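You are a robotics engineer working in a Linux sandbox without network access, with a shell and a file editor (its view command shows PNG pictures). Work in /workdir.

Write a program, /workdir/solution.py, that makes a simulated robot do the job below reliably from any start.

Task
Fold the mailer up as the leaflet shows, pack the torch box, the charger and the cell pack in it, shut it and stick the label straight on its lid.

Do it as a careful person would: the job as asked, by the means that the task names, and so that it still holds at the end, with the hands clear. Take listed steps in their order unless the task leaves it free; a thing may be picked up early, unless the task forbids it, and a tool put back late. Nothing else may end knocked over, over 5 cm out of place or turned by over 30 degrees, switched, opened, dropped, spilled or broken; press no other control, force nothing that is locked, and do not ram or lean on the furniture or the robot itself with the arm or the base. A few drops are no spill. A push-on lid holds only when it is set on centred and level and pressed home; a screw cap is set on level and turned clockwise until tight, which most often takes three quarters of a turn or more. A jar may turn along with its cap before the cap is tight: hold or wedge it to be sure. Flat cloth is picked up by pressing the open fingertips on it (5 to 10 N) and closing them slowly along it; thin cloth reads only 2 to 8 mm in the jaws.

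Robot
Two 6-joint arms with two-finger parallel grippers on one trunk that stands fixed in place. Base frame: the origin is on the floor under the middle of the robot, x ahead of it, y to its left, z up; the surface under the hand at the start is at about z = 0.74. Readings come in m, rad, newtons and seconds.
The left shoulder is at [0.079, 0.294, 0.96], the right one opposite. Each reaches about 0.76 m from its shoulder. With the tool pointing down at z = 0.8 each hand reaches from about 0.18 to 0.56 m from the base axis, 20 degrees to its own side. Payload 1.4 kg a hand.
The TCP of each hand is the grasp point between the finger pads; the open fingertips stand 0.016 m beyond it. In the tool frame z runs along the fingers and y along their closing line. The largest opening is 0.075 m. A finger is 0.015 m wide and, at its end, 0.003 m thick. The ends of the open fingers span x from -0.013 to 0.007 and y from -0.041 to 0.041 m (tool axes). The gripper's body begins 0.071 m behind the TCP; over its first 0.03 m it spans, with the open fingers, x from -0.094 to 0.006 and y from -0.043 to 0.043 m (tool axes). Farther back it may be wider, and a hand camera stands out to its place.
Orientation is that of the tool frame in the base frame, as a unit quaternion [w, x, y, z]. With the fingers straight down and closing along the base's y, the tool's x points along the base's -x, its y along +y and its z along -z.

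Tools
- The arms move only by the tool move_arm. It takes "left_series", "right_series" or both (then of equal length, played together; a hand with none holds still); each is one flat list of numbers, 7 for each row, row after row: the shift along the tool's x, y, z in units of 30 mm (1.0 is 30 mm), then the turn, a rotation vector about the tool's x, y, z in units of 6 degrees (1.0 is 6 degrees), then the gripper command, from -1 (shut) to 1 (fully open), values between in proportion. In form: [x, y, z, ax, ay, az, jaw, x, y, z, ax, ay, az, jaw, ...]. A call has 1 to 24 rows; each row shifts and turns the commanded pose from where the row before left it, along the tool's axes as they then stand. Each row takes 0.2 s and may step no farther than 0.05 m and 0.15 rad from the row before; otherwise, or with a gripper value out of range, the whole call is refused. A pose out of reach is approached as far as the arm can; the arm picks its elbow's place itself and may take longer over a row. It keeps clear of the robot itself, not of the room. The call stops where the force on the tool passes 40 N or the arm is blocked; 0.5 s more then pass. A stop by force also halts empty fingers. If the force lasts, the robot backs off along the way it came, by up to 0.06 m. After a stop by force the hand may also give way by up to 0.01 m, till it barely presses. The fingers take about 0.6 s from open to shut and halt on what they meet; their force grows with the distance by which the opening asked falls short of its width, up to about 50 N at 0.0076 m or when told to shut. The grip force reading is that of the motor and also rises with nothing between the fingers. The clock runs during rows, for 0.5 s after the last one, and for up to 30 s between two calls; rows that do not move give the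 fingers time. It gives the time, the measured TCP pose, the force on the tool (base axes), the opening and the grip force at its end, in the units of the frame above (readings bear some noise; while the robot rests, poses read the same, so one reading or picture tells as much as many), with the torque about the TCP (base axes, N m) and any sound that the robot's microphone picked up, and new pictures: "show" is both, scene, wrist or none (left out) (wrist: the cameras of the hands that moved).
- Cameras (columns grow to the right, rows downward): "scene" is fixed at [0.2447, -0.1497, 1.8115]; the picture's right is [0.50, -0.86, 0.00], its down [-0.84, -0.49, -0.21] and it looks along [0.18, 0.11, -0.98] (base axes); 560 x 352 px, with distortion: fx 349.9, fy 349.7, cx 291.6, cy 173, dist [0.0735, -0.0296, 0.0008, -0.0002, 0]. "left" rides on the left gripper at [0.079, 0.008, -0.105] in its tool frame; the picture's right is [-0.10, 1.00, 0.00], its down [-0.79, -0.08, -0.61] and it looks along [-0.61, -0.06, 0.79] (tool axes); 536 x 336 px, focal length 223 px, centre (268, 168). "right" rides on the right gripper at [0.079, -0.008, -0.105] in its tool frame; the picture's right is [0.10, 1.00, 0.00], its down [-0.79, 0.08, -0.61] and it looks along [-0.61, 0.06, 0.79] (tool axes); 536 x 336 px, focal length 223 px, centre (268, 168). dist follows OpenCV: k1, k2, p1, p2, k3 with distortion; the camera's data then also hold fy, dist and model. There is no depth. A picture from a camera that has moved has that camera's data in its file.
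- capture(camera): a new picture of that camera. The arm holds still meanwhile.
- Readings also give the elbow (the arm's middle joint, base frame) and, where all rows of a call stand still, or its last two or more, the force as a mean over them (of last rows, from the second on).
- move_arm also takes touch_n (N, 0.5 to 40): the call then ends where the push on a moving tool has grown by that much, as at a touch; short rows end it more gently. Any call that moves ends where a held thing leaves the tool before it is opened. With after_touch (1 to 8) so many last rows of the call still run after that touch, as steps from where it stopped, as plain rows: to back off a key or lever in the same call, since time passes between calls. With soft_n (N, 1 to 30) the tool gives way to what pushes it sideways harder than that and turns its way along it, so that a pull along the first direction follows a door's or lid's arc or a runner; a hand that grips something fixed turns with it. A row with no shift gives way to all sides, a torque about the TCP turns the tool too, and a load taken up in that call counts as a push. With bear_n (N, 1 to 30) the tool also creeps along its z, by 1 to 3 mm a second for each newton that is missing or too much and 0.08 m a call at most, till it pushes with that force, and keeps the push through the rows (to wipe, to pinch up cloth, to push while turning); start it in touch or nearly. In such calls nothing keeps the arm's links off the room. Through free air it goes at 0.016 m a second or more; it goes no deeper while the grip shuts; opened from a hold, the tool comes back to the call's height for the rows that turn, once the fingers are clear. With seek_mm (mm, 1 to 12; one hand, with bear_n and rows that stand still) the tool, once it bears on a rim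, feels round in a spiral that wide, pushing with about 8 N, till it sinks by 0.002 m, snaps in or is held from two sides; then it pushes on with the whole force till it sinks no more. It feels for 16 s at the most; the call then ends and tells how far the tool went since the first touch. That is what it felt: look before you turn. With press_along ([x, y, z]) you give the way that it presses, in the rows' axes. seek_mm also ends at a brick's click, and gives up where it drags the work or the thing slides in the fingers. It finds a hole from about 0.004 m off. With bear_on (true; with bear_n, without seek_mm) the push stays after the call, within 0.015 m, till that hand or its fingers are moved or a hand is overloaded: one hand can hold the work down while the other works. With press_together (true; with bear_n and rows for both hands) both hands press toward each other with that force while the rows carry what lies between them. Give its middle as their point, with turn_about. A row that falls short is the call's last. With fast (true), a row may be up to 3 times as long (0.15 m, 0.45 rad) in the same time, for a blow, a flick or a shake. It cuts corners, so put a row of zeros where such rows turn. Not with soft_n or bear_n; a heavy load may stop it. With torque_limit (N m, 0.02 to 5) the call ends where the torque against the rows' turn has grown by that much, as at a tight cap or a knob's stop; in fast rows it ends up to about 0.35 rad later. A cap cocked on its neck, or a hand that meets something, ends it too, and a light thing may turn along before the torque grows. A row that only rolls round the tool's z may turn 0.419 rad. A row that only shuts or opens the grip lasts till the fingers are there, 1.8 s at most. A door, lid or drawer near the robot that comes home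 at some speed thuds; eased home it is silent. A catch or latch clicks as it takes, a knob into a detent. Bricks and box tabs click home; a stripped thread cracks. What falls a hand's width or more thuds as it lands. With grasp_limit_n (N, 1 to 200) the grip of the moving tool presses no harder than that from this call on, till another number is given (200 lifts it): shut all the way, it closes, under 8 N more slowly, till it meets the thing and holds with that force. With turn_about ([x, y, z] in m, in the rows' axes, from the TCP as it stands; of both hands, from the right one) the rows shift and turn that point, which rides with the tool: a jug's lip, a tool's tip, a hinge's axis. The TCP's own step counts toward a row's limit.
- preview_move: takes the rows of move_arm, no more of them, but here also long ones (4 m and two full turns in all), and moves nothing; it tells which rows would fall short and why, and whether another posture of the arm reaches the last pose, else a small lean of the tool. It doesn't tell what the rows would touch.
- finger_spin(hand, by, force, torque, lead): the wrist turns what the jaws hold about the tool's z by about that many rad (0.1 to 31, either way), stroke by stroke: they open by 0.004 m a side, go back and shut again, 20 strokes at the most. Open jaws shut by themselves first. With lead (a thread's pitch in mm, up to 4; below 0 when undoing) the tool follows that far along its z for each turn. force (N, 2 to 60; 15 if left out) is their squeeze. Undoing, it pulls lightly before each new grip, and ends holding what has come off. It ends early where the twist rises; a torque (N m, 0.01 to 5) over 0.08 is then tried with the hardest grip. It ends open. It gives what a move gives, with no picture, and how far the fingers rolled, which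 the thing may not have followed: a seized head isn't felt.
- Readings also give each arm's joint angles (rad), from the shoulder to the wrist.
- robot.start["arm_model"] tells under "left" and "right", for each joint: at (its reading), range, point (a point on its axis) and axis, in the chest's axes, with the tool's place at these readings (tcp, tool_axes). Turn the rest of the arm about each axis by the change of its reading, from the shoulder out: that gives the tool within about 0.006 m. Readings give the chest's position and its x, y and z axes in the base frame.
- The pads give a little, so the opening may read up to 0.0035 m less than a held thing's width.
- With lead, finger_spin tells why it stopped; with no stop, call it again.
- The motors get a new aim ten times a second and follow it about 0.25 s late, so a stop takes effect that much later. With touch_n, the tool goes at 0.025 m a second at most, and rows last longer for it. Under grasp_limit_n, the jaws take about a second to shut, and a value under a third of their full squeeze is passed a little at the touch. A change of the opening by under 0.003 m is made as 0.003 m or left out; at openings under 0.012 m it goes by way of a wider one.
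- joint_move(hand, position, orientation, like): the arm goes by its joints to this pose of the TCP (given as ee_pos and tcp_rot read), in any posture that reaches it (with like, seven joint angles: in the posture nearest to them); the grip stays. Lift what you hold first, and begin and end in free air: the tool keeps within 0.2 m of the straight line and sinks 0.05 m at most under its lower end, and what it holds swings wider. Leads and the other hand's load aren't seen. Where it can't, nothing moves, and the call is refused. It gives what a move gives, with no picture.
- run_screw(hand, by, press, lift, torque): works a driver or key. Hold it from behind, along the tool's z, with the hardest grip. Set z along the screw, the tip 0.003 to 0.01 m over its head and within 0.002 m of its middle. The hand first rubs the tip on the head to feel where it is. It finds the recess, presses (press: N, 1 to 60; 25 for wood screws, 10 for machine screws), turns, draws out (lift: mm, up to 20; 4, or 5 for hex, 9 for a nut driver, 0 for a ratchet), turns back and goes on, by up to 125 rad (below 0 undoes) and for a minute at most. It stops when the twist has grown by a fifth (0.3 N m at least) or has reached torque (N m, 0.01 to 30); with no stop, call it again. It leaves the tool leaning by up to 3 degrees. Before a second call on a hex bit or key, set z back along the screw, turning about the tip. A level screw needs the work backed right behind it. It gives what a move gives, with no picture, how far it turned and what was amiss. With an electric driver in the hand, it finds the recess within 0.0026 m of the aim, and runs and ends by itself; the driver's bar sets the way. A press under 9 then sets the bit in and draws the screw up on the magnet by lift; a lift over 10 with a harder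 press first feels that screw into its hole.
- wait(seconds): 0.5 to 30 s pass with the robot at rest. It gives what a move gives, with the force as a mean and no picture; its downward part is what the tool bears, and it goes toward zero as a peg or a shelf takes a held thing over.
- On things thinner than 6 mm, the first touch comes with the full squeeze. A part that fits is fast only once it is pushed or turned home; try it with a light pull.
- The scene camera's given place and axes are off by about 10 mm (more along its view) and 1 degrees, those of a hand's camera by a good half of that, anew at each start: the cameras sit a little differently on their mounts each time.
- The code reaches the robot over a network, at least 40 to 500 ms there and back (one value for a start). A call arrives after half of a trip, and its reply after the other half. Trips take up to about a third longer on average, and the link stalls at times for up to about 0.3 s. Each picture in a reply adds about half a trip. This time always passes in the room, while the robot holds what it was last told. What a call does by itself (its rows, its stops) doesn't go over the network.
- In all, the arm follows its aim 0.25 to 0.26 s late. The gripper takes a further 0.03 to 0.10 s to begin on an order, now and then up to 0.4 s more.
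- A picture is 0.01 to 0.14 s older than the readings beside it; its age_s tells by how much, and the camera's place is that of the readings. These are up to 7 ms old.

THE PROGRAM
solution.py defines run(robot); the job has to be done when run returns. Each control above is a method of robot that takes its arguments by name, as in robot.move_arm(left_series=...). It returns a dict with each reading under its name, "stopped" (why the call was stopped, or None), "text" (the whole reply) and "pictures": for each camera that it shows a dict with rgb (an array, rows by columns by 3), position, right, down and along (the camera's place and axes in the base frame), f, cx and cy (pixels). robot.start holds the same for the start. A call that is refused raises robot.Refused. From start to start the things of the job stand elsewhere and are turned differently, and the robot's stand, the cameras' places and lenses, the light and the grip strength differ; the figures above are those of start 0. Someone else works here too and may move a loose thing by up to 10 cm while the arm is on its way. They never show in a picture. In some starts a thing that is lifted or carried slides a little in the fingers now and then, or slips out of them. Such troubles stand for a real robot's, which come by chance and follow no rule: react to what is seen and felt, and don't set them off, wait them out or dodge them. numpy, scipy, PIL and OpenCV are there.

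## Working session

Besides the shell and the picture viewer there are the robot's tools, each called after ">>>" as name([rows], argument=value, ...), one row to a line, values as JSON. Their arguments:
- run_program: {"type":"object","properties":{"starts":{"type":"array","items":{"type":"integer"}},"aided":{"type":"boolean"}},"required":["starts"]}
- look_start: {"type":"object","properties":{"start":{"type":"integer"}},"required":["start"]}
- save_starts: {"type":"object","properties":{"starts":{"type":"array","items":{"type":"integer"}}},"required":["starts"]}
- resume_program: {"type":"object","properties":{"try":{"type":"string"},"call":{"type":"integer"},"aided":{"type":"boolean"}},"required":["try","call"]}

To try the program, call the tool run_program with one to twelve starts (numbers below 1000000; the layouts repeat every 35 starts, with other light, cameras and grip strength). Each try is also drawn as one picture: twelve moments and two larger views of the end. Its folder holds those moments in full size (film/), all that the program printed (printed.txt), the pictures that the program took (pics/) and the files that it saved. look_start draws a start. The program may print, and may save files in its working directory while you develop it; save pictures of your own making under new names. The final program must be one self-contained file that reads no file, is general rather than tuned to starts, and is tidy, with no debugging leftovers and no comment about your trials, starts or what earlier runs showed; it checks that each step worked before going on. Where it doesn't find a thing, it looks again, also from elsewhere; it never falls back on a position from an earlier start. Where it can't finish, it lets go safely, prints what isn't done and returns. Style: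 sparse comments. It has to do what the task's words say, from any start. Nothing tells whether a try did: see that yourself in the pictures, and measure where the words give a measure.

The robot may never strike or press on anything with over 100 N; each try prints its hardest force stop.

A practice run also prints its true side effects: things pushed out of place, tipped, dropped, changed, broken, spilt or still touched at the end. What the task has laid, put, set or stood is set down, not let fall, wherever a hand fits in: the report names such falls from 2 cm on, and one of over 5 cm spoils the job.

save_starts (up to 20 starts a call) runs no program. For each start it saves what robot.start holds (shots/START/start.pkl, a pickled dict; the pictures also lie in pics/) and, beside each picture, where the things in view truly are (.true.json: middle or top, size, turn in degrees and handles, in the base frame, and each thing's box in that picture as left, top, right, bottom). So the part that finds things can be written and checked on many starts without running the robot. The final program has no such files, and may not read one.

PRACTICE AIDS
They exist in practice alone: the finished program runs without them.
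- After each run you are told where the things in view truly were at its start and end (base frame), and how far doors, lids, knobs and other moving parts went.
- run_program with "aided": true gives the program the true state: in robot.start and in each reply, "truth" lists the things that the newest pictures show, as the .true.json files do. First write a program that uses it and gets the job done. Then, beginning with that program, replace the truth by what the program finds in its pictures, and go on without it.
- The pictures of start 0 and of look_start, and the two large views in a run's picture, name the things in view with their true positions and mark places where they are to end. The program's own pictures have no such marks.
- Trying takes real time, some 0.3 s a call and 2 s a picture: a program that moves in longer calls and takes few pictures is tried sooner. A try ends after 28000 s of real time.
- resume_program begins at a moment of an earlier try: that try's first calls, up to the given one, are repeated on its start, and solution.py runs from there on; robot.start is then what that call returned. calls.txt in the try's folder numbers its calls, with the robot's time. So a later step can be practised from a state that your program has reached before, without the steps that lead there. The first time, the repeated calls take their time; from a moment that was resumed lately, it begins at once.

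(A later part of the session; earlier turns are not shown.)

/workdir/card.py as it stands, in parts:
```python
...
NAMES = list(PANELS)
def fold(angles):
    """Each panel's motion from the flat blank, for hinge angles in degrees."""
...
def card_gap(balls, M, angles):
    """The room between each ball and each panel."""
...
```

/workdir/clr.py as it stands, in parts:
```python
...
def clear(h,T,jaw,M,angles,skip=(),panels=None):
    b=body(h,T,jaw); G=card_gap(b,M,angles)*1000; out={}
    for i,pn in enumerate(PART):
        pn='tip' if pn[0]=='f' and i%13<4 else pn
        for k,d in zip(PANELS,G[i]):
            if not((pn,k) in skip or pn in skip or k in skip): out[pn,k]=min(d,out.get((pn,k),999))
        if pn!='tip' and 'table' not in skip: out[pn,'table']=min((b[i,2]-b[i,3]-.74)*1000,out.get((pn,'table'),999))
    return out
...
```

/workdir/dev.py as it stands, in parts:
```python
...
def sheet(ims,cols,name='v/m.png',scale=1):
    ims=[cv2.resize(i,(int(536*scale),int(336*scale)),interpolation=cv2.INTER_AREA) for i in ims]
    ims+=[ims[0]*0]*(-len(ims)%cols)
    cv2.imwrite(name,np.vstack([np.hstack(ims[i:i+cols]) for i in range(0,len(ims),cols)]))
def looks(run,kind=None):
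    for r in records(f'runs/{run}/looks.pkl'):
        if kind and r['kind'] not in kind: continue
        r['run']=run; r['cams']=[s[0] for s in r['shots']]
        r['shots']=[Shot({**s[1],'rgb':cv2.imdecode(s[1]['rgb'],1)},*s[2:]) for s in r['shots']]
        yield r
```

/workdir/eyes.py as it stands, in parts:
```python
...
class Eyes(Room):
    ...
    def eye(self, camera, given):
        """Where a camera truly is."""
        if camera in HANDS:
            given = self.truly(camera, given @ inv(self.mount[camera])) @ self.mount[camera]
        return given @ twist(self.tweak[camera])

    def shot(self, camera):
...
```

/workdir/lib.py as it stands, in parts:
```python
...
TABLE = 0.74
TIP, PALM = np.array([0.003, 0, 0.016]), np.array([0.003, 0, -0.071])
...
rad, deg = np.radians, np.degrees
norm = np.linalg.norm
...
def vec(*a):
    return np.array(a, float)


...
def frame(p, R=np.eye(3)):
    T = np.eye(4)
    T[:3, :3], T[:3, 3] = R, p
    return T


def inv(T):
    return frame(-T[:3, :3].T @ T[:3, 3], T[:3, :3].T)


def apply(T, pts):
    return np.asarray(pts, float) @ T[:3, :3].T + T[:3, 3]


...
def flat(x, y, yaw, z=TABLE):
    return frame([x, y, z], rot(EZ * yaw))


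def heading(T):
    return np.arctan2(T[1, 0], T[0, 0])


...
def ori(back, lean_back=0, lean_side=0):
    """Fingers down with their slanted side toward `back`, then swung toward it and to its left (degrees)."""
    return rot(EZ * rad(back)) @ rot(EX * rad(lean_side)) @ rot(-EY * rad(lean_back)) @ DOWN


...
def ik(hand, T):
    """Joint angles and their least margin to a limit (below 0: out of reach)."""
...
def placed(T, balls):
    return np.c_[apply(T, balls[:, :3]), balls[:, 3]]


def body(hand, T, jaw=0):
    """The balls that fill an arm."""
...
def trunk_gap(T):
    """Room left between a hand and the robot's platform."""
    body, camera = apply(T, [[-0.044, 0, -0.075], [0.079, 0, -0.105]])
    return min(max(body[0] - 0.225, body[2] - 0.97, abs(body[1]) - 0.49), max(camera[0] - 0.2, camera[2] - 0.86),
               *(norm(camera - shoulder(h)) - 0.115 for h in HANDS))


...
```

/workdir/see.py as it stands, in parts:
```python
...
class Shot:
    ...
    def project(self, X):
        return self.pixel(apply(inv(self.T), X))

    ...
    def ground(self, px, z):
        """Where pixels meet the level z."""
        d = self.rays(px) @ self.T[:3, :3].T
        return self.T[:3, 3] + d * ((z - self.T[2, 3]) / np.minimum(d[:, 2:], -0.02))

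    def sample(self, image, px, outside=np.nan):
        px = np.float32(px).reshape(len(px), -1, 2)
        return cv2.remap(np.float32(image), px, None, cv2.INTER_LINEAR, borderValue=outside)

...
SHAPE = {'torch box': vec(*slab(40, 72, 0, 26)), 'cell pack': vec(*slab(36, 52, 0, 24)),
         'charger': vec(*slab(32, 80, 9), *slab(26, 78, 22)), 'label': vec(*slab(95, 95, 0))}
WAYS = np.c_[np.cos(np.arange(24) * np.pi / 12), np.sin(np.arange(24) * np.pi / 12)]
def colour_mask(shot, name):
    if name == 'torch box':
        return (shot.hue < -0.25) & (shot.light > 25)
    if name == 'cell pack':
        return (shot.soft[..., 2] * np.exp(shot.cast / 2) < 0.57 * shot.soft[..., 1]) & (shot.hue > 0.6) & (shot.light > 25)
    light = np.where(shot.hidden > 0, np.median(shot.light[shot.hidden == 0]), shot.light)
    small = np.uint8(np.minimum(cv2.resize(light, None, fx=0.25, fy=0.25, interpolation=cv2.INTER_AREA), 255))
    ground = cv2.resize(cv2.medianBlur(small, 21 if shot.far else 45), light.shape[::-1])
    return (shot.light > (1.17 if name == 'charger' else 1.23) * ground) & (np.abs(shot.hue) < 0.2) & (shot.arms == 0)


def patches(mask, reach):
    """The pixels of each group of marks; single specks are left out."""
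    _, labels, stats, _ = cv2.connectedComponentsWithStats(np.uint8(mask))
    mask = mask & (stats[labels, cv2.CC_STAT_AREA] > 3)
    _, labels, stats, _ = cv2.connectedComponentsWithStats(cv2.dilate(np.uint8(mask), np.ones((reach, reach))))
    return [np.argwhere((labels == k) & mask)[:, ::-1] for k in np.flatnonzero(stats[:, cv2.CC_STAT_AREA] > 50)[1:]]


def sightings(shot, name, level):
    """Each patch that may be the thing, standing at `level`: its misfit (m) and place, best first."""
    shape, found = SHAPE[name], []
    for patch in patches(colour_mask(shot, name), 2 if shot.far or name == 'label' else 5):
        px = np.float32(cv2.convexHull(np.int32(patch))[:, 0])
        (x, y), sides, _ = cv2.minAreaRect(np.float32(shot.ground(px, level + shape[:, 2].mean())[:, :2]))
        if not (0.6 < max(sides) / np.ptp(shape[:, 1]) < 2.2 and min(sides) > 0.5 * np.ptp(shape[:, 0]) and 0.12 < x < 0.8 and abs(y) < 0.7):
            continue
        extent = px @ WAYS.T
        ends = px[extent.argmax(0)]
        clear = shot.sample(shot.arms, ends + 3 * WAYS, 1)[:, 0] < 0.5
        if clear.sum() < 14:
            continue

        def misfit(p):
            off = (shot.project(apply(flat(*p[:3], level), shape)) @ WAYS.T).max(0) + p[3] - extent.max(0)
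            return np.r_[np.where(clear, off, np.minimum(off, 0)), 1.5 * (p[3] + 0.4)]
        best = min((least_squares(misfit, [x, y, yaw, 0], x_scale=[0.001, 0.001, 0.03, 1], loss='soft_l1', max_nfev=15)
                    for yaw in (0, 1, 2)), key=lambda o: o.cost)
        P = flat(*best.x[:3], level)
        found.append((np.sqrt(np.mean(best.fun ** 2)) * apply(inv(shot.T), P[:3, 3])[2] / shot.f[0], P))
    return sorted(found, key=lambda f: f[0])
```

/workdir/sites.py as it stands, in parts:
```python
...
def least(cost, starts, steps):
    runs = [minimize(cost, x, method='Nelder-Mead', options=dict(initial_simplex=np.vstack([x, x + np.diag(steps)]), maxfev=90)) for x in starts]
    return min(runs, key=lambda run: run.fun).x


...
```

```bash
cd /workdir && cat pr.sh mk.sh dry2.py tp.py | head -110
```

```text
#!/bin/bash
# runs stdin as a probe
cat > p_.py; python p_.py; rm -f p_.py
#!/bin/bash
cat "$@" > solution.py && python -c "import ast;ast.parse(open('solution.py').read())" && echo built
# collects the poses of each stage in the mailer's frame -> poses.pkl
exec(open('dev.py').read())
for f in ('world.py','eyes.py','hands.py'): exec(compile(open(f).read(),f,'exec'))
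exec(compile(open('sites.py').read(),'sites.py','exec'))
exec(compile(open('job.py').read()+open('job2.py').read(),'job','exec'))
import traceback
POSES=[]
class Dry(Job):
    def __init__(s):
        s.flaws={h:np.zeros(12) for h in HANDS}; s.cmd={h:aside(h) for h in HANDS}; s.jaw={h:.075 for h in HANDS}; s.M=flat(.4,.05,-np.pi/2); s.angle={n:0 for n in NAMES}
        s.sites={k:s.M for k in STAGES}; s.last=dict(stopped=None); s.clicks=0; s.load={h:NOTHING for h in HANDS}; s.things={'feeder':flat(.5,-.3,-np.pi/2)}; s.robot=s; s.truth={}
    def pose(s,h): return s.true.get(h,s.cmd[h]) 
    true={}; rest={}
    def pushing(s,h,T,F,point=TIP):
        s.rest[h]=T; return forcing(h,T,F*(.7 if norm(F)<21 else .85),point)
    def width(s,h): return 0.003
    def wait(s,t): pass
    def play(s,paths,**o):
        st=[f.name for f in traceback.extract_stack() if f.filename=='job']
        for h,p in paths.items():
            for T,j in p: POSES.append((st,h,inv(s.M)@T,j,dict(s.angle)))
            s.cmd[h],s.jaw[h]=p[-1]; s.true[h]=s.rest.pop(h,None) if h in s.rest else p[-1][0] if p[-1][0][2,3]>.745 else raised(p[-1][0],.757-p[-1][0][2,3])
        return s.last
    def travel(s,h,T,jaw=None,exact=True):
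        s.play({h:[(T,s.jaw[h] if jaw is None else jaw)]})
        if not exact: POSES.pop()
    def look(s,c=None,shift=0,**e): s.angle.update({k:v[0] for k,v in e.items()})
    def follow(s): pass
    def slide(s,g): pass
    def hover(s,*a): return True
    def find(s,n): return flat(.35,.35 if n!='cell pack' else -.3,-np.pi/2)
    def best_grasp(s,n,P,o): return 1,('left' if P[0][1,3]>0 else 'right'),o[0]
    def pick(s,h,n,G): return G
    say=mark=record=true_place=lambda *a,**k:None
    def take_label(s): return 10
j=Dry(); j.erect(); j.finish()
pickle.dump(POSES,open('poses.pkl','wb'))
STAGE={'raise_back':'flat','fold_back':'back','fold_front':'tip','nudge_back':'left','hold_front':'left','pack':'pack','fold_wings':'lid','back_up':'lid','fold_tuck':'lid','shut_lid':'lid','lay_label':'label'}
groups={}
for st,h,T,jaw,ang in POSES:
    k=[n for n in st if n not in ('erect','finish','until','<lambda>')]
    if not k or k[0] in ('carry','let_go'): continue
    if k[0]=='pack' and abs(T[0,3])>.1: continue
    groups.setdefault((k[0],h),[]).append((T,jaw))
if __name__=='__main__':
  xs=np.arange(.30,.501,.025); ys=(-.05,0,.05,.1,.15,.2,.25)
  print('x:',xs,'y:',ys)
  for (k,h),ps in groups.items():
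    ps=ps[::max(1,len(ps)//60)]
    print('%-11s %s'%(k,h[0]),end=' ')
    for y in ys:
        print('|',end='')
        for x in xs:
            m=min(j.reach(h,flat(x,y,-np.pi/2)@T) for T,_ in ps)
            print('#' if m>.02 else '+' if m>.008 else '-' if m>0 else '.',end='')
    print()
# planner on the 35 layouts with true places
exec(open('dev.py').read())
for f in ('world.py','eyes.py','hands.py','sites.py'): exec(compile(open(f).read(),f,'exec'))
LAY=pickle.load(open('layouts.pkl','rb'))
class F:
    def __init__(s,st): s.start=st
def fmt(P): return '(%.0f %.0f %.0f)'%(*P[:2,3]*1000,deg(heading(P)))
def say(j,*a,**k):
    if a[0]=='site' and (a[4]<.015 or a[5]>.003): print(a[1],fmt(a[2]),'%.0f/%.0f'%(a[4]*1000,a[5]*1000),end=' ')
Rig.say=say
def setup(i):
    j=Sites(F(pickle.load(open(f'shots/{i}/start.pkl','rb')))); P,T=LAY[i]
    j.foot=round((apply(P,[0,-.08,0])[0])/.05)*.05; j.things['leaflet']=flat(j.foot+.2,0,0)
    g=lambda n: flat(*T[n]['centre'][:2],rad(T[n]['yaw']))
    j.M=g('mailer'); j.angle={n:0 for n in NAMES}
    for n in ITEMS: j.things[n]=g(n)
    j.things['feeder']=g('label')@frame(EY*LABEL_OFFSET); j.wall=min(-.5,min(j.things[n][1,3] for n in ITEMS+('feeder',))-.11); j.level=TABLE+.005
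    j.bare=(PLAN[...,1]<max(.45,max(j.things[n][1,3] for n in ITEMS)+.06,j.things['feeder'][1,3]+.8))
    return j
if __name__=='__main__':
  for i in map(int,sys.argv[1:]):
    j=setup(i); t=time.process_time(); print(i,j.foot,end=' ')
    out=[]
    def park(name,keep):
        Q=j.parking(name,keep)
        if Q is None: out.append('stay'); return
        P=j.things[name]; m=max(j.best_grasp(name,[P,e],grasps((20,35,5,-10,50),(0,10,-10),(90,-90,0,180)[:4 if name[1]=='e' else 2]))[0] for e in (Q,Q@flat(0,0,np.pi,0)))
        mm=min([*block_gap(keep,Q,SIZE[name])]); out.append('%s %s>%s m%.0f g%.0f'%(name[:2],fmt(P),fmt(Q),mm*1000,m*1000) if min(m,mm)<.012 else 'move'); j.things[name]=Q
    j.park=park; j.plan()
    w=j.strokes(j.sites['flat']); c=card_balls(np.eye(4),{})
    print(*out,*[fmt(M)+'%.0f'%(1000*j.crowding(placed(M,c))) for M in w[:-1] if j.crowding(placed(M,c))>0])
```

```bash
cd /workdir && cat > opt1.py <<'E'
exec(open('dev.py').read())
for f in ('world.py','eyes.py','hands.py','sites.py'): exec(compile(open(f).read(),f,'exec'))
def pose(p,turn):
    R=ori(*turn); return frame(p-R@TIP,R)
def reach(T): return min(trunk_gap(T),ik('left',T)[1]/5)
def report(B,lid,turn,psi,h,rho,sites,front=0,detail=False):
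    ang={'B':B,'F':90,'lid':lid,'eLB':max(psi-12,3),'eLF':front}
    p=apply(fold(ang)['B'],vec(-95-rho*np.cos(rad(psi)),61.5+h,1.5+rho*np.sin(rad(psi)))/1000)
    T=pose(p,turn); M=flat(*sites[0],-np.pi/2)
    balls=placed(inv(M),body('left',M@T,0))
    g=card_gap(balls,np.eye(4),ang)
    tips=np.r_[0:4,13:17]
    k=NAMES.index('eLB'); g[tips,k]=1; g[:26,k]+=0.012
    g[tips,NAMES.index('B')]=1 if psi>120 else g[tips,NAMES.index('B')]+.008
    for n in ('floor','Lo','Lt','Li'): g[:26,NAMES.index(n)]+=0.01
    table=(balls[:,2]-balls[:,3]+0.01*(np.arange(len(balls))<26)).min()
    r=min(reach(flat(*s,-np.pi/2)@T) for s in sites)
    if detail: return '%d: %s %.0f tab %.0f r %.0f'%(psi,NAMES[g.min(0).argmin()],g.min()*1000,table*1000,r*1000)
    return min(g.min(),table),r
if __name__=='__main__':
  for label,states,sites in (('free R',[(66,0),(50,8),(42,8)],[(.39,-.05),(.39,-.2),(.37,-.1)]),('held L',[(90,0),(90,8)],[(.42,.03),(.42,.18),(.40,.08)])):
    print(label)
    for psi in (-25,20,60,100,140,180):
        st=[s for s in states if psi>100 or s[0]>45]
        def cost(t):
            o=[report(B,l,t,psi,22,40,sites) for B,l in st]
            return -min(min(min(g,.025),min(r,.03)*.8+.004) for g,r in o)+1e-8*norm(np.array(t)-[20,35,0])**2
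        rng=np.random.default_rng(0)
        S=sorted([rng.uniform([-120,-20,-70],[120,70,60]) for _ in range(400)],key=cost)[:4]
        res=sorted([minimize(cost,s,method='Nelder-Mead',options=dict(initial_simplex=np.vstack([s,s+np.eye(3)*10]),maxfev=100)) for s in S],key=lambda r:r.fun)
        old=[np.interp(psi, [20, 90, 130], c) for c in ((70, 45, 20), (15, 40, 42), (-48, -15, 15))]
        print(psi,'old %.0f'%(-cost(old)*1000),*['%s %.0f'%(np.round(r.x).astype(int),-r.fun*1000) for r in res[:3]],report(*st[-1],res[0].x,psi,22,40,sites,detail=True))
E
python opt1.py
```

```text
free R
-25 old 8 [ 78   0 -55] 14 [13 23 52] 14 [10 20 52] 14 -25: eLB 15 tab 15 r 13
20 old 14 [24 35  7] 25 [24 35  7] 25 [25 36  7] 25 20: eLB 31 tab 36 r 126
60 old 8 [30 22 27] 25 [28 18 26] 25 [27 20 27] 25 60: eLB 29 tab 49 r 76
100 old 11 [-30  58  60] 24 [-29  58  60] 24 [-27  58  58] 24 100: eLB 24 tab 30 r 26
140 old 15 [-2 54 43] 25 [-8 54 44] 24 [-9 44 45] 24 140: eLB 27 tab 31 r 111
180 old 9 [19 16 50] 21 [19 16 50] 21 [16 13 50] 21 180: eLF 21 tab 23 r 21
held L
-25 old 11 [ 84   6 -42] 25 [ 86   4 -42] 25 [101  -7 -32] 25 -25: eLB 25 tab 31 r 26
20 old 9 [ 1 22 37] 24 [ 1 23 37] 24 [ 3 25 37] 24 20: eLB 24 tab 31 r 79
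60 old -5 [99 52  1] 21 [ 96  -4 -65] 16 [ 89   3 -66] 16 60: eLB 21 tab 29 r 87
100 old -12 [106  -5 -63] 21 [102  -1 -63] 21 [ 83  20 -63] 21 100: eLB 21 tab 21 r 89
140 old -1 [-3 53 37] 17 [ 84  56 -27] 14 [ 86  54 -28] 14 140: eLF 17 tab 22 r 17
180 old -13 [19 21 47] 12 [17 19 48] 12 [14 35 48] 12 180: F 12 tab 31 r 113
```

```bash
cd /workdir && cat > opt2.py <<'E'
exec(open('dev.py').read())
for f in ('world.py','eyes.py','hands.py','sites.py'): exec(compile(open(f).read(),f,'exec'))
from scipy.ndimage import maximum_filter
def pose(p,turn):
    R=ori(*turn); return frame(p-R@TIP,R)
def reach(T): return min(trunk_gap(T),ik('left',T)[1]/5)
# dense wedge surface
pts=[]
for z in np.arange(16,-72,-6.):
    d=16-z; x0=-13-d*57/74; t=3+d*25/87
    for x in np.linspace(x0,7,max(3,int((7-x0)/9))):
        for y in (-t*(1-.25*(7-x)/(7-x0)),0,t*(1-.25*(7-x)/(7-x0))): pts.append([x,y,z,0])
W=np.array(pts)/1000; DEPTH=(0.016-W[:,2])
def score(B,lid,turn,psi,h,rho,sites,front=0,detail=False):
    ang={'B':B,'F':90,'lid':lid,'eLF':front}
    FB=fold(ang)['B']
    p=apply(FB,vec(-95-rho*np.cos(rad(psi)),61.5+h,1.5+rho*np.sin(rad(psi)))/1000)
    T=pose(p,turn); M=flat(*sites[0],-np.pi/2)
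    w=placed(T,W)
    loc=apply(inv(FB),w[:,:3])*1000; a=deg(np.arctan2(loc[:,2]-1.5,-(loc[:,0]+95))); a=np.where(a<-90,a+360,a); r=np.hypot(loc[:,2]-1.5,loc[:,0]+95)
    near=DEPTH<.014
    ang['eLB']=max(3,a[near].max()+3)
    balls=np.vstack([w,placed(inv(M),body('left',M@T,0)[26:])]); n=len(w)
    g=card_gap(balls,np.eye(4),ang)
    k=NAMES.index('eLB')
    g[:n,k]=np.where(DEPTH<.03,1,g[:n,k]+.012*(g[:n,k]>-0.0005)) if psi>0 else g[:n,k]+.008
    g[:n,NAMES.index('B')]+=np.where(DEPTH<.03,1 if psi>130 else .01,.005)
    for nm in ('floor','Lo','Lt','Li'): g[:n,NAMES.index(nm)]+=0.012
    table=(balls[:,2]-balls[:,3]+0.012*(np.arange(len(balls))<n)).min()
    r=min(reach(flat(*s,-np.pi/2)@T) for s in sites)
    if detail: return '%d %s: %s %.0f tab %.0f r %.0f ear %.0f'%(psi,turn,NAMES[g.min(0).argmin()],g.min()*1000,table*1000,r*1000,ang['eLB'])
    return min(g.min(),table,r+.004)
CASES={'free':([(64,0),(54,6),(44,6)],[(.39,-.05),(.39,-.2)]),'held':([(90,0),(90,8)],[(.43,.03),(.43,.18)]),'held72':([(72,0),(72,8)],[(.43,.03),(.43,.18)])}
if __name__=='__main__':
    label=sys.argv[1]; states,sites=CASES[label]
    A,Bs,C=np.arange(-15,106,15),np.arange(0,61,12),np.arange(-66,61,14)
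    PS=(-25,10,40,70,100,130,160,180)
    S=np.zeros((len(PS),len(A),len(Bs),len(C)))
    for i,psi in enumerate(PS):
        st=[s for s in states if psi>100 or s[0]>45]; st=[st[0],st[-1]]
        for idx in np.ndindex(S.shape[1:]):
            t=(A[idx[0]],Bs[idx[1]],C[idx[2]])
            v=score(*st[1],t,psi,20,42,sites)
            S[(i,)+idx]=min(v,score(*st[0],t,psi,20,42,sites)) if v>0 else v
    pickle.dump((A,Bs,C,PS,S),open(f'v/opt_{label}.pkl','wb'))
    from scipy.ndimage import label as lab
    for thr in np.arange(.022,-.004,-.001):
        cur=S[0]>thr; sets=[]
        for i in range(len(PS)):
            l,_=lab(S[i]>thr,np.ones((3,3,3))); cur=np.isin(l,np.unique(l[maximum_filter(cur,3)&(l>0)]))&(l>0); sets.append(cur)
        if cur.any(): break
    print(label,'threshold',round(thr*1000))
    for i,psi in enumerate(PS):
        o=sorted(zip(-S[i][sets[i]],map(tuple,np.argwhere(sets[i]))))[:7]
        print(psi,sets[i].sum(),*['%d,%d,%d:%.0f'%(A[a],Bs[b],C[c],-v*1000) for v,(a,b,c) in o])
E
(python opt2.py free > v/o1.txt & python opt2.py held > v/o2.txt; wait); cat v/o1.txt v/o2.txt
```

```text
free threshold 11
-25 1 30,48,-52:11
10 113 -15,48,46:23 60,48,-52:22 45,48,-52:22 75,48,-52:21 30,48,-52:21 60,36,-52:21 75,36,-52:21
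40 196 -15,48,46:31 -15,48,32:28 60,48,-52:27 45,48,-52:27 75,0,-66:27 -15,36,46:27 0,48,32:27
70 208 -15,48,46:36 -15,48,32:33 45,48,-52:33 60,48,-52:33 0,48,32:33 60,36,-52:32 0,48,18:32
100 172 -15,48,32:36 30,48,4:35 0,48,18:35 -15,36,32:35 15,48,4:34 30,48,-10:33 -15,48,18:33
130 98 30,48,4:35 30,36,18:35 0,48,18:35 -15,36,32:34 15,36,18:34 -15,24,32:34 -15,48,32:33
160 52 0,12,32:32 0,24,32:32 0,36,32:30 -15,24,32:30 30,48,18:30 15,36,18:30 -15,12,32:29
180 32 30,48,32:23 15,24,32:23 30,36,32:22 0,12,32:22 15,36,32:21 15,24,46:21 0,24,32:19
held threshold 9
-25 30 75,12,-38:19 105,0,-52:18 105,0,-38:18 90,12,-66:17 90,12,-52:17 60,24,-38:17 90,0,-38:16
10 44 45,48,-52:22 60,48,-52:19 45,48,-38:19 60,36,-52:19 45,36,-38:17 30,48,-38:17 75,48,-52:17
40 54 60,24,-52:27 90,0,-52:27 75,12,-52:26 60,36,-52:25 45,48,-52:25 60,48,-52:25 75,24,-52:23
70 49 105,0,-52:28 90,12,-52:28 90,24,-52:27 75,36,-52:27 105,12,-52:26 75,24,-52:25 60,48,-52:25
100 40 105,0,-52:21 105,24,-52:18 90,48,4:17 90,36,-52:17 105,12,-52:17 0,48,18:16 90,48,-10:16
130 18 90,48,4:17 90,48,-10:16 90,48,18:16 90,48,-24:15 15,48,18:15 105,48,-10:13 -15,12,32:13
160 7 15,36,32:13 0,48,46:12 15,48,32:11 -15,36,46:11 15,24,32:10 30,36,32:10 -15,0,32:9
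180 8 15,12,46:14 0,0,46:14 15,36,46:12 15,24,46:12 15,48,46:11 0,36,46:11 30,24,46:10
```

```bash
cd /workdir && cat > opt3.py <<'E'
import sys; a=sys.argv; sys.argv=['x']; __name__='x'; exec(open('opt2.py').read()); label=a[1]
states,sites=CASES[label]
K=[-18,25,70,105,140,180]
X=vec([72,14,-50],[58,42,-50],[48,48,-35],[28,48,2],[18,42,22],[15,30,35 if label=='free' else 44])
def turn(X,psi): return tuple(np.interp(psi,K,c) for c in X.T)
PS=np.array([-18,0,25,48,70,88,105,122,140,160,180])
def at(X,psi,detail=False):
    st=[s for s in states if psi>100 or s[0]>45]
    if detail: return min((score(*s,turn(X,psi),psi,20,42,sites),score(*s,tuple(int(v) for v in turn(X,psi)),psi,20,42,sites,detail=True)) for s in (st[0],st[-1]))[1]
    return min(score(*s,turn(X,psi),psi,20,42,sites) for s in (st[0],st[-1]))
def cost(X,ps): return sum(max(0,.022-at(X,p))**2 for p in ps)+2e-9*(np.diff(X,axis=0)**2).sum()
for step in (12,8,5,3):
  for _ in range(2):
    for i in range(len(K)):
        ps=PS[(PS>K[max(i-1,0)]-(i==0))&(PS<K[min(i+1,len(K)-1)]+(i==len(K)-1))]
        c=cost(X,ps)
        for j in range(3):
            for s in (-step,step):
                Y=X.copy(); Y[i,j]+=s; d=cost(Y,ps)
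                if d<c: X,c=Y,d; break
print(label,X.astype(int).tolist())
for p in PS: print(at(X,p,True))
E
(python opt3.py free > v/o1.txt & python opt3.py held > v/o2.txt; wait); cat v/o1.txt v/o2.txt
```

```text
free [[60, 14, -62], [26, 42, -62], [33, 51, -35], [28, 48, -9], [26, 45, 11], [28, 46, 30]]
-18 (60, 14, -62): eLB 11 tab 13 r 14 ear 3
0 (45, 25, -62): eLB 9 tab 19 r 13 ear 12
25 (26, 42, -62): wL 22 tab 23 r 18 ear 33
48 (29, 46, -48): wL 21 tab 41 r 91 ear 54
70 (33, 51, -35): wL 27 tab 40 r 125 ear 79
88 (30, 49, -21): wL 22 tab 46 r 159 ear 102
105 (28, 48, -9): eLB 33 tab 46 r 154 ear 119
122 (27, 46, 0): eLB 34 tab 44 r 142 ear 135
140 (26, 45, 11): eLB 35 tab 40 r 135 ear 150
160 (27, 45, 20): lid 30 tab 34 r 128 ear 165
180 (28, 46, 30): B 22 tab 27 r 127 ear 187
held [[84, 14, -62], [46, 39, -50], [64, 52, -39], [43, 55, 2], [23, 42, 22], [9, 10, 44]]
-18 (84, 14, -62): eLB 14 tab 24 r 13 ear 3
0 (68, 24, -56): eLB 9 tab 30 r 19 ear 10
25 (46, 39, -50): eLB 24 tab 30 r 19 ear 34
48 (55, 45, -44): eLB 25 tab 29 r 100 ear 57
70 (64, 52, -39): eLF 24 tab 22 r 108 ear 78
88 (53, 53, -17): wL 13 tab 22 r 138 ear 98
105 (43, 55, 2): eLF 10 tab 17 r 129 ear 121
122 (33, 48, 11): lid 8 tab 30 r 139 ear 139
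140 (23, 42, 22): F 12 tab 30 r 135 ear 154
160 (16, 26, 33): tuck 15 tab 30 r 135 ear 170
180 (9, 10, 44): lid 16 tab 31 r 137 ear 186
```

```bash
cd /workdir && cut -c1-170 runs/100_start4/log.txt | tail -25 | grep -v '^  *File\|^    ' ; ./pr.sh <<'E'
exec(open('dev.py').read())
ims=[]
for run in ('100_start1','100_start4','100_start17','100_start9'):
    n=0
    for r in looks(run,['hover']):
        s=r['shots'][0]; name=r['name']
        m=colour_mask(s,name); im=np.uint8(s.rgb-1)[:,:,::-1].copy()
        c,_=cv2.findContours(np.uint8(m),cv2.RETR_LIST,cv2.CHAIN_APPROX_NONE); cv2.drawContours(im,c,-1,(0,0,255),1)
        c,_=cv2.findContours(s.arms,cv2.RETR_LIST,cv2.CHAIN_APPROX_NONE); cv2.drawContours(im,c,-1,(0,255,0),1)
        S=sightings(s,name,TABLE); t=r['known'][name]
        print(run,r['call'],name,np.round(t['centre'][:2],3),[(round(a*1000,1),np.round(P[:2,3],3).tolist()) for a,P in S[:3]])
        n+=1
        if n<=3: ims.append(im)
sheet(ims,3,scale=0.8)
E
```

```text
#64 site right ears (377 179 -81) 0.00771 0.0269 0 | = (496 150 121)
#64 site left ears (385 86 -89) 0.001267 0.05678 0 | = (496 150 121)
#64 site left side (446 98 -89) 0.0009397 0.04929 0 | = (496 150 121)
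#64 site right side (440 233 -98) 0.01016 0.02254 0 | = (496 150 121)
#64 site packing (410 20 -90) 1.735e-07 0.02727 0 | = (496 150 121)
#64 parking cell pack 0.02 (274 -188 -28) | = (496 150 121)
#64 grasp r 0.025 tip -358 397 206 F 1 0 0 w75.0 | = (496 150 121)
#72 found cell pack (273 -141 33) off -2 -3 -1 | = (496 150 121)
#76 found cell pack (273 -141 34) off -2 -3 0 | = (496 150 121)
#76 parking cell pack 0.02 (274 -188 -28) | = (496 150 121)
#76 grasp r 0.025 tip -344 411 188 F -0 1 -0 w64.0 | = (496 150 121)
   ! #112 left hand : row 13 (row 13: the arm would meet the other arm; short by 0.005 m and 0.0 rad)
   ! #113 left hand : row 1 (row 1: the arm would meet the other arm; short by 0.028 m and 0.017 rad)
   ! #114 left hand : row 1 (row 1: the arm would meet the other arm; short by 0.029 m and 0.017 rad)
Traceback (most recent call last):
<run_path>.Stuck: the cell pack is nowhere to be seen

100_start1 64 cell pack [ 0.317 -0.252] [(np.float64(0.4), [0.302, -0.255])]
100_start1 82 charger [0.607 0.314] [(np.float64(2.6), [0.747, 0.628]), (np.float64(3.3), [0.599, 0.311])]
100_start1 89 charger [0.607 0.314] [(np.float64(2.8), [0.752, 0.625]), (np.float64(3.3), [0.599, 0.312])]
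100_start1 95 charger [0.607 0.314] [(np.float64(2.4), [0.741, 0.609]), (np.float64(3.7), [0.6, 0.314]), (np.float64(4.1), [0.337, 0.701])]
100_start1 102 charger [0.607 0.314] [(np.float64(2.5), [0.751, 0.622]), (np.float64(3.2), [0.599, 0.312])]
100_start1 108 charger [0.607 0.314] [(np.float64(2.7), [0.743, 0.614]), (np.float64(3.6), [0.6, 0.316])]
100_start1 115 charger [0.607 0.314] [(np.float64(2.3), [0.747, 0.602]), (np.float64(3.5), [0.599, 0.314])]
100_start1 122 charger [0.607 0.314] [(np.float64(2.3), [0.748, 0.628]), (np.float64(3.4), [0.599, 0.312])]
100_start1 129 charger [0.607 0.314] [(np.float64(2.3), [0.743, 0.612]), (np.float64(3.7), [0.6, 0.316]), (np.float64(4.0), [0.337, 0.701])]
100_start4 67 cell pack [ 0.285 -0.137] [(np.float64(3.8), [0.272, -0.14])]
100_start4 78 cell pack [ 0.285 -0.137] [(np.float64(3.1), [0.272, -0.14])]
100_start17 67 torch box [0.353 0.31 ] [(np.float64(0.4), [0.369, 0.308])]
100_start17 84 charger [0.646 0.305] []
100_start17 96 charger [0.646 0.305] []
100_start17 108 charger [0.646 0.305] []
100_start9 68 charger [0.268 0.321] [(np.float64(1.2), [0.267, 0.319]), (np.float64(5.8), [0.369, 0.488])]
100_start9 84 torch box [0.37  0.479] [(np.float64(0.5), [0.374, 0.477])]
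100_start9 388 torch box [0.411 0.539] [(np.float64(0.5), [0.419, 0.534])]
100_start9 412 charger [0.276 0.518] [(np.float64(3.4), [0.276, 0.528])]
100_start9 419 charger [0.276 0.518] [(np.float64(3.1), [0.277, 0.529])]
100_start9 439 charger [0.276 0.518] [(np.float64(3.1), [0.786, 0.301]), (np.float64(4.4), [0.654, 0.6])]
```

View /workdir/v/m.png

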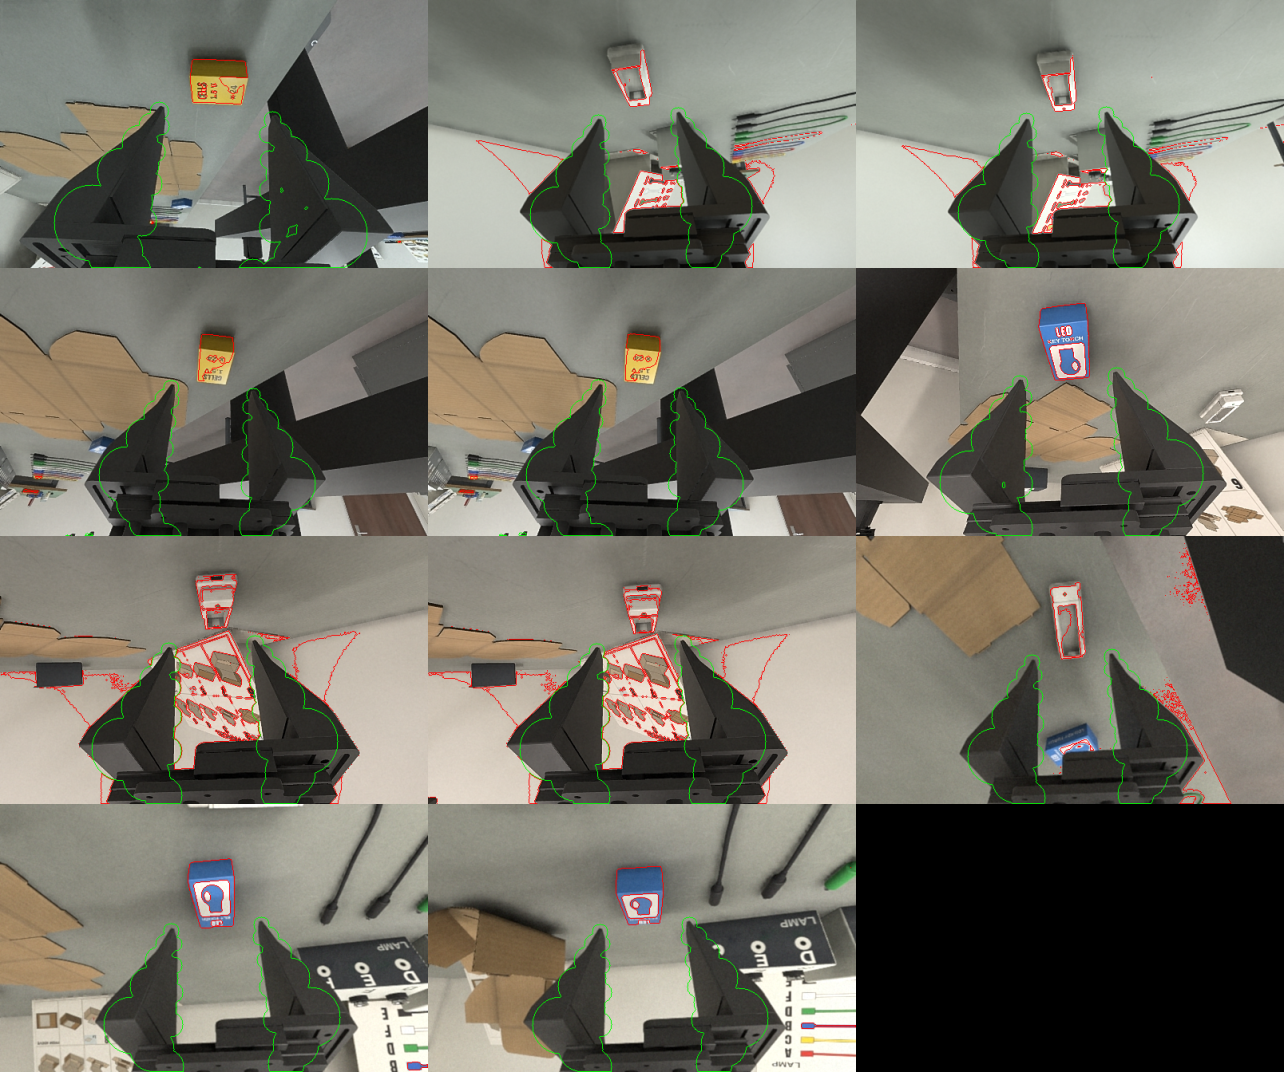

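```bash
cd /workdir && ./pr.sh <<'E'
exec(open('dev.py').read())
for run in ('100_start1','100_start4','100_start9','100_start17'):
  for r in looks(run,['hover','survey']):
    if r.get('name','cell pack')!='cell pack': continue
    for s in r['shots']:
        t=r['known']['cell pack']; P=flat(*t['centre'][:2],rad(t['yaw']))
        S=sightings(s,'cell pack',TABLE)
        if not S: continue
        px=s.project(apply(S[0][1],[[x,y,.024] for x in np.linspace(-.012,.012,9) for y in np.linspace(-.018,.018,9)]))
        rgb=s.sample(s.soft,px)[:,0]; bg=rgb[:,2]*np.exp(s.cast/2)/rgb[:,1]; gr=rgb[:,1]*np.exp(s.cast/2)/rgb[:,0]
        c=s.soft[s.card>0]; cb=c[:,2]*np.exp(s.cast/2)/c[:,1]; cg=c[:,1]*np.exp(s.cast/2)/c[:,0]
        print(run,r['kind'],s.far,'cell b/g',np.percentile(bg,[10,50,90]).round(2),'g/r',np.percentile(gr,[10,50,90]).round(2),'card b/g',np.percentile(cb,[2,10,50]).round(2),'g/r',np.percentile(cg,[10,50,90]).round(2))
E
```

```text
100_start1 survey True cell b/g [0.27 0.3  0.36] g/r [0.84 0.86 0.87] card b/g [0.75 0.77 0.78] g/r [0.86 0.87 0.91]
100_start1 hover False cell b/g [0.45 0.52 0.62] g/r [0.89 0.9  0.92] card b/g [0.53 0.7  0.77] g/r [0.88 0.88 0.92]
100_start4 hover False cell b/g [0.48 0.56 0.71] g/r [0.89 0.9  0.93] card b/g [0.57 0.77 0.78] g/r [0.83 0.87 0.89]
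100_start4 hover False cell b/g [0.47 0.54 0.66] g/r [0.88 0.89 0.92] card b/g [0.55 0.77 0.78] g/r [0.83 0.87 0.89]
100_start17 survey True cell b/g [0.35 0.39 0.43] g/r [0.84 0.85 0.86] card b/g [0.66 0.77 0.79] g/r [0.87 0.87 0.91]
```

```bash
cd /workdir && cp -r lib.py card.py see.py world.py eyes.py hands.py sites.py job.py job2.py devh.py /tmp/ && mkdir -p old/v3 && cp lib.py card.py see.py world.py eyes.py hands.py sites.py job.py job2.py devh.py old/v3/ && python - <<'E'
import re
s=open('see.py').read()
s=s.replace("""        return (shot.soft[..., 2] * np.exp(shot.cast / 2) < 0.57 * shot.soft[..., 1]) & (shot.hue > 0.6) & (shot.light > 25)
""","""        blue = np.where((shot.hue > 0.45) & (shot.light > 25), shot.soft[..., 2] * np.exp(shot.cast / 2) / shot.soft[..., 1], 1)
        _, labels = cv2.connectedComponents(np.uint8(blue < (0.57 if shot.far else 0.68)))
        return np.isin(labels, labels[blue < 0.55]) & (labels > 0)
""")
s=s.replace('''def sightings(shot, name, level):
    """Each patch that may be the thing, standing at `level`: its misfit (m) and place, best first."""
    shape, found = SHAPE[name], []
    for patch in patches(colour_mask(shot, name), 2 if shot.far or name == 'label' else 5):
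''','''def sightings(shot, name, level, far_end):
    """Each patch that may be the thing, standing at `level`: its misfit (m) and place, best first."""
    shape, found, mask = SHAPE[name], [], colour_mask(shot, name)
    top = shape[shape[:, 2] == shape[:, 2].max()]
    if mask.any():
        x, y, _ = shot.ground(np.argwhere(mask)[:, ::-1], level + top[0, 2]).T
        mask[mask] = (0.1 < x) & (x < far_end) & (np.abs(y) < 0.72)
    for patch in patches(mask, 2 if shot.far or name == 'label' else 5):
''')
s=s.replace(""" and 0.12 < x < 0.8 and abs(y) < 0.7):""",""" and abs(y) < 0.66):""")
s=s.replace("""            off = (shot.project(apply(flat(*p[:3], level), shape)) @ WAYS.T).max(0) + p[3] - extent.max(0)
            return np.r_[np.where(clear, off, np.minimum(off, 0)), 1.5 * (p[3] + 0.4)]
""","""            off, lit = ((shot.project(apply(flat(*p[:3], level), s)) @ WAYS.T).max(0) + p[3] - extent.max(0) for s in (shape, top))
            if name == 'charger':
                off = 0.15 * off + 0.85 * np.clip(0, lit, off)
            return np.r_[np.where(clear, off, np.minimum(off, 0)), 1.5 * (p[3] + 0.4)]
""")
open('see.py','w').write(s)
E
./pr.sh <<'E'
exec(open('dev.py').read())
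for run in ('100_start1','100_start4','100_start17','100_start9'):
    seen=set()
    for r in looks(run,['hover','survey']):
      foot=r['things']['leaflet'][0,3]-.2
      for name in [r['name']] if 'name' in r else ('torch box','charger','cell pack','label'):
       for c,s in zip(r['cams'],r['shots']):
        S=sightings(s,name,TABLE+.075*(name=='label'),foot-.008+.03*(name=='label')); t=r['known'][name]
        key=(name,r['kind'],c,round(t['centre'][0],2))
        if key in seen or not S and r['kind']=='survey' and c!='scene': continue
        seen.add(key)
        print(run[9:],r['call'],c,name,np.round(t['centre'][:2],3),round(t['yaw'])%180,*['%.1f: %.0f %.0f %.0f |'%(a*1000,*(P[:2,3]-t['centre'][:2])*1000,(deg(heading(P))-t['yaw']+90)%180-90) for a,P in S[:3]])
E
```

```text
1 62 scene torch box [0.312 0.351] 141 1.0: -7 -3 -4 |
1 62 left torch box [0.312 0.351] 141 3.1: -14 -1 -12 |
1 62 right torch box [0.312 0.351] 141 0.6: -6 -7 -1 |
1 62 scene charger [0.607 0.314] 164 1.0: -10 -7 -3 | 1.4: -405 -369 -48 | 10.6: 24 291 19 |
1 62 left charger [0.607 0.314] 164 1.0: -16 -2 -9 | 5.6: 79 206 -81 |
1 62 right charger [0.607 0.314] 164 3.7: 134 -506 15 |
1 62 scene cell pack [ 0.317 -0.252] 101 1.5: -12 -4 -4 |
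1 62 scene label [ 0.479 -0.366] 103 0.9: -14 -4 -1 | 9.8: 132 927 -29 |
1 62 left label [ 0.479 -0.366] 103 14.1: 128 885 -9 |
1 62 right label [ 0.479 -0.366] 103 7.3: 212 448 -75 |
1 64 right cell pack [ 0.317 -0.252] 101 0.4: -15 -3 -1 |
1 82 left charger [0.607 0.314] 164 0.9: -8 -6 -2 | 1.8: 136 301 8 |
4 61 scene torch box [0.302 0.296] 170 1.3: -12 -1 -2 |
4 61 right torch box [0.302 0.296] 170 1.1: -12 -3 -2 |
4 61 scene charger [0.577 0.391] 128 0.4: -15 -2 0 | 11.6: -67 -624 62 |
4 61 left charger [0.577 0.391] 128 1.1: -11 2 -2 |
4 61 right charger [0.577 0.391] 128 1.9: -351 153 38 | 2.3: 89 -532 53 | 12.0: -440 -235 50 |
4 61 scene cell pack [ 0.285 -0.137] 34
4 61 scene label [ 0.506 -0.225] 102 0.6: -11 -0 0 |
4 61 right label [ 0.506 -0.225] 102 0.5: -14 0 89 | 5.5: 47 880 -30 | 12.3: 136 99 -21 |
4 67 right cell pack [ 0.285 -0.137] 34 2.3: -13 -3 -4 |
17 63 scene torch box [0.353 0.31 ] 34 1.1: 17 -1 -1 |
17 63 right torch box [0.353 0.31 ] 34 0.8: 16 -2 -2 |
17 63 scene charger [0.646 0.305] 39 0.9: 16 -4 -2 | 2.9: -399 -833 -39 | 10.4: -137 -678 -38 |
17 63 left charger [0.646 0.305] 39 0.9: 8 1 -4 | 4.4: 54 210 41 |
17 63 right charger [0.646 0.305] 39 0.3: 12 -8 4 | 1.8: 105 -460 -41 | 5.5: -231 71 -52 |
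17 63 scene cell pack [ 0.312 -0.443] 158 2.2: 13 -0 -3 |
17 63 scene label [ 0.475 -0.364] 92 1.0: 12 -1 0 | 16.1: 161 944 -21 |
17 63 right label [ 0.475 -0.364] 92 7.1: 146 973 64 | 11.5: 234 210 -9 |
17 67 left torch box [0.353 0.31 ] 34 0.4: 16 -2 -0 |
17 84 left charger [0.646 0.305] 39
9 62 scene torch box [0.37  0.479] 84 2.0: 3 -1 1 |
9 62 left torch box [0.37  0.479] 84 0.8: 3 0 0 |
9 62 right torch box [0.37  0.479] 84 1.7: 0 -6 4 |
9 62 scene charger [0.268 0.321] 152 0.8: 1 -2 -2 |
9 62 left charger [0.268 0.321] 152 5.3: 101 159 -72 |
9 62 right charger [0.268 0.321] 152 1.3: 1 1 0 | 12.1: 256 -509 12 |
9 62 scene cell pack [ 0.323 -0.251] 5
9 62 scene label [ 0.483 -0.166] 69 7.5: 87 825 19 |
9 62 right label [ 0.483 -0.166] 69 0.3: -3 -3 89 | 7.7: 75 826 9 |
9 68 left charger [0.268 0.321] 152 0.8: -1 -3 -0 | 5.0: 99 165 -83 |
9 84 left torch box [0.37  0.479] 84 0.5: 4 -2 1 |
9 388 left torch box [0.411 0.539] 79 0.5: 8 -5 -0 |
9 412 left charger [0.276 0.518] 170 0.8: 0 5 -2 |
```

```bash
cd /workdir && python - <<'E'
s=open('see.py').read()
s=s.replace('''    shape, found, mask = SHAPE[name], [], colour_mask(shot, name)
    top = shape[shape[:, 2] == shape[:, 2].max()]
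    if mask.any():
        x, y, _ = shot.ground(np.argwhere(mask)[:, ::-1], level + top[0, 2]).T
        mask[mask] = (0.1 < x) & (x < far_end) & (np.abs(y) < 0.72)
    for patch in patches(mask, 2 if shot.far or name == 'label' else 5):
''','''    shape, found, (rows, columns) = SHAPE[name], [], shot.light.shape
    top = shape[shape[:, 2] == shape[:, 2].max()]
    ahead = shot.ground(np.mgrid[1:rows:2, 1:columns:2][::-1].reshape(2, -1).T, level)[:, 0]
    beyond = cv2.resize(np.uint8(ahead > far_end).reshape(rows // 2, -1), (columns, rows)) * (name in ('charger', 'label'))
    for patch in patches(colour_mask(shot, name) & (beyond == 0), 2 if shot.far or name == 'label' else 5):
''')
s=s.replace(""" and abs(y) < 0.66):""",""" and 0.15 < x < far_end and abs(y) < 0.66):""")
s=s.replace("clear = shot.sample(shot.arms, ends + 3 * WAYS, 1)[:, 0] < 0.5","clear = shot.sample(shot.arms | beyond, ends + 3 * WAYS, 1)[:, 0] < 0.5")
s=s.replace("if clear.sum() < 14:","if clear.sum() < 13:")
open('see.py','w').write(s)
E
cat > t5.py <<'E'
exec(open('dev.py').read())
for run in sys.argv[1:]:
    seen=set()
    for r in looks(run,['hover','miss']):
      foot=r['things']['leaflet'][0,3]-.2
      name=r['name'].replace('feeder','label')
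      for c,s in zip(r['cams'],r['shots']):
        S=sightings(s,name,TABLE+.075*(name=='label'),foot-.006); t=r['known'][name]
        key=(name,r['kind'],c,round(t['centre'][0],2))
        if key in seen: continue
        seen.add(key)
        print(run[9:],r['kind'],r['call'],c,name,np.round(t['centre'][:2],3),round(t['yaw'])%180,*['%.1f: %.0f %.0f %.0f |'%(a*1000,*(P[:2,3]-t['centre'][:2])*1000,(deg(heading(P))-t['yaw']+90)%180-90) for a,P in S[:3]])
E
python t5.py 100_start{1,4,17,9}; grep -n 'found\|hover\|pick\|grasp\|parking' runs/100_start9/log.txt | cut -c1-150 | head -30
```

```text
1 hover 64 right cell pack [ 0.317 -0.252] 101 0.4: -15 -3 -1 |
1 hover 82 left charger [0.607 0.314] 164 0.9: -8 -6 -2 |
4 miss 61 scene cell pack [ 0.285 -0.137] 34
4 miss 61 left cell pack [ 0.285 -0.137] 34
4 miss 61 right cell pack [ 0.285 -0.137] 34
4 hover 67 right cell pack [ 0.285 -0.137] 34 2.3: -13 -3 -4 |
17 hover 67 left torch box [0.353 0.31 ] 34 0.4: 16 -2 -0 |
17 hover 84 left charger [0.646 0.305] 39 0.6: 15 0 -0 |
17 miss 113 scene charger [0.646 0.305] 39 1.1: 16 -4 0 | 2.3: -398 -836 -39 | 10.4: -137 -678 -38 |
17 miss 113 left charger [0.646 0.305] 39 0.7: 9 -3 4 |
17 miss 113 right charger [0.646 0.305] 39 0.4: 12 -8 2 | 4.0: -294 53 -85 |
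9 miss 62 scene cell pack [ 0.323 -0.251] 5
9 miss 62 left cell pack [ 0.323 -0.251] 5
9 miss 62 right cell pack [ 0.323 -0.251] 5
9 hover 68 left charger [0.268 0.321] 152 0.8: -1 -3 -0 | 5.0: 99 165 -83 |
9 hover 84 left torch box [0.37  0.479] 84 0.5: 4 -2 1 |
9 hover 388 left torch box [0.411 0.539] 79 0.5: 8 -5 -0 |
9 hover 412 left charger [0.276 0.518] 170 0.8: 0 5 -2 |
9 miss 424 scene charger [0.276 0.518] 170 0.9: 1 -1 -4 | 10.9: 228 -695 -10 |
9 miss 424 left charger [0.276 0.518] 170 0.9: 2 -4 -2 |
9 miss 424 right charger [0.276 0.518] 170 3.4: 339 -1118 -85 | 9.7: 245 -633 71 |
5:#62 found feeder (502 -178 -112) off 1 -2 -1 | = (335 61 -92)
6:#62 found torch box (373 479 84) off -4 6 -0 | = (335 61 -92)
7:#62 found charger (270 329 -29) off -2 12 -2 | = (335 61 -92)
8:#65 found cell pack (322 -254 5) off 1 -0 -1 | = (335 61 -92)
17:#65 parking charger 0.02 (274 516 -10) | = (335 61 -92)
18:#65 grasp l 0.0241 tip -476 -129 226 F 1 -0 -1 w74.9 | = (335 61 -92)
19:#68 hover charger (267 319 151) off 1 2 -1 | = (335 61 -92)
20:#72 pick charger [0.394 -5.48 3.2] 0.0314 | = (335 61 -92)
21:#82 found charger (276 517 167) off 3 4 -3 | = (335 61 -92)
22:#82 parking charger 0.031 (276 517 167) | = (335 61 -92)
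23:#82 parking cell pack 0.031 (322 -254 5) | = (335 61 -92)
24:#82 parking torch box 0.01919 (370 516 -21) | = (335 61 -92)
25:#82 grasp l 0.02485 tip -302 -34 192 F -1 1 0 w41.6 | = (335 61 -92)
26:#84 hover torch box (374 477 85) off -2 7 0 | = (335 61 -92)
27:#87 pick torch box [1.16 3.93 4.37] 0 | = (335 61 -92)
28:#92 found torch box (415 537 80) off -3 7 1 | = (335 61 -92)
29:#92 parking torch box 0.02481 (415 537 80) | = (335 61 -92)
196:#385 found torch box (414 538 79) off -3 6 0 | Li=41 Lt=26 Lo=16 F=49 lid=22 eLF=88 eLB=69 wL=55 (453 218 -81)
197:#388 hover torch box (419 534 79) off -0 12 -1 | Li=41 Lt=26 Lo=16 eLF=88 eLB=69 wL=55 (453 218 -81)
198:#391 pick torch box [3.85 1.64 6.55] 0.0389 | = (453 218 -81)
202:#409 found charger (276 517 -12) off 3 4 -3 | Li=41 Lt=26 Lo=16 F=49 B=52 lid=22 eLF=88 eLB=69 wL=55 (453 218 -81)
203:#417 found charger (276 517 167) off 3 3 -3 | = (453 218 -81)
204:#417 found charger (276 517 167) off 3 3 -3 | = (453 218 -81)
205:#435 found charger (600 656 91) off 299 195 -80 | Li=41 Lt=26 Lo=16 F=49 lid=22 eLF=88 eLB=69 wL=55 (453 218 -81)
206:#436 found charger (600 656 91) off 299 195 -80 | = (453 218 -81)
211:  File "solution.py", line 1028, in pick
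212:    if not self.hover(hand, name, self.things[name] @ G, span(name, G) + 0.028):
214:  File "solution.py", line 1018, in hover
```

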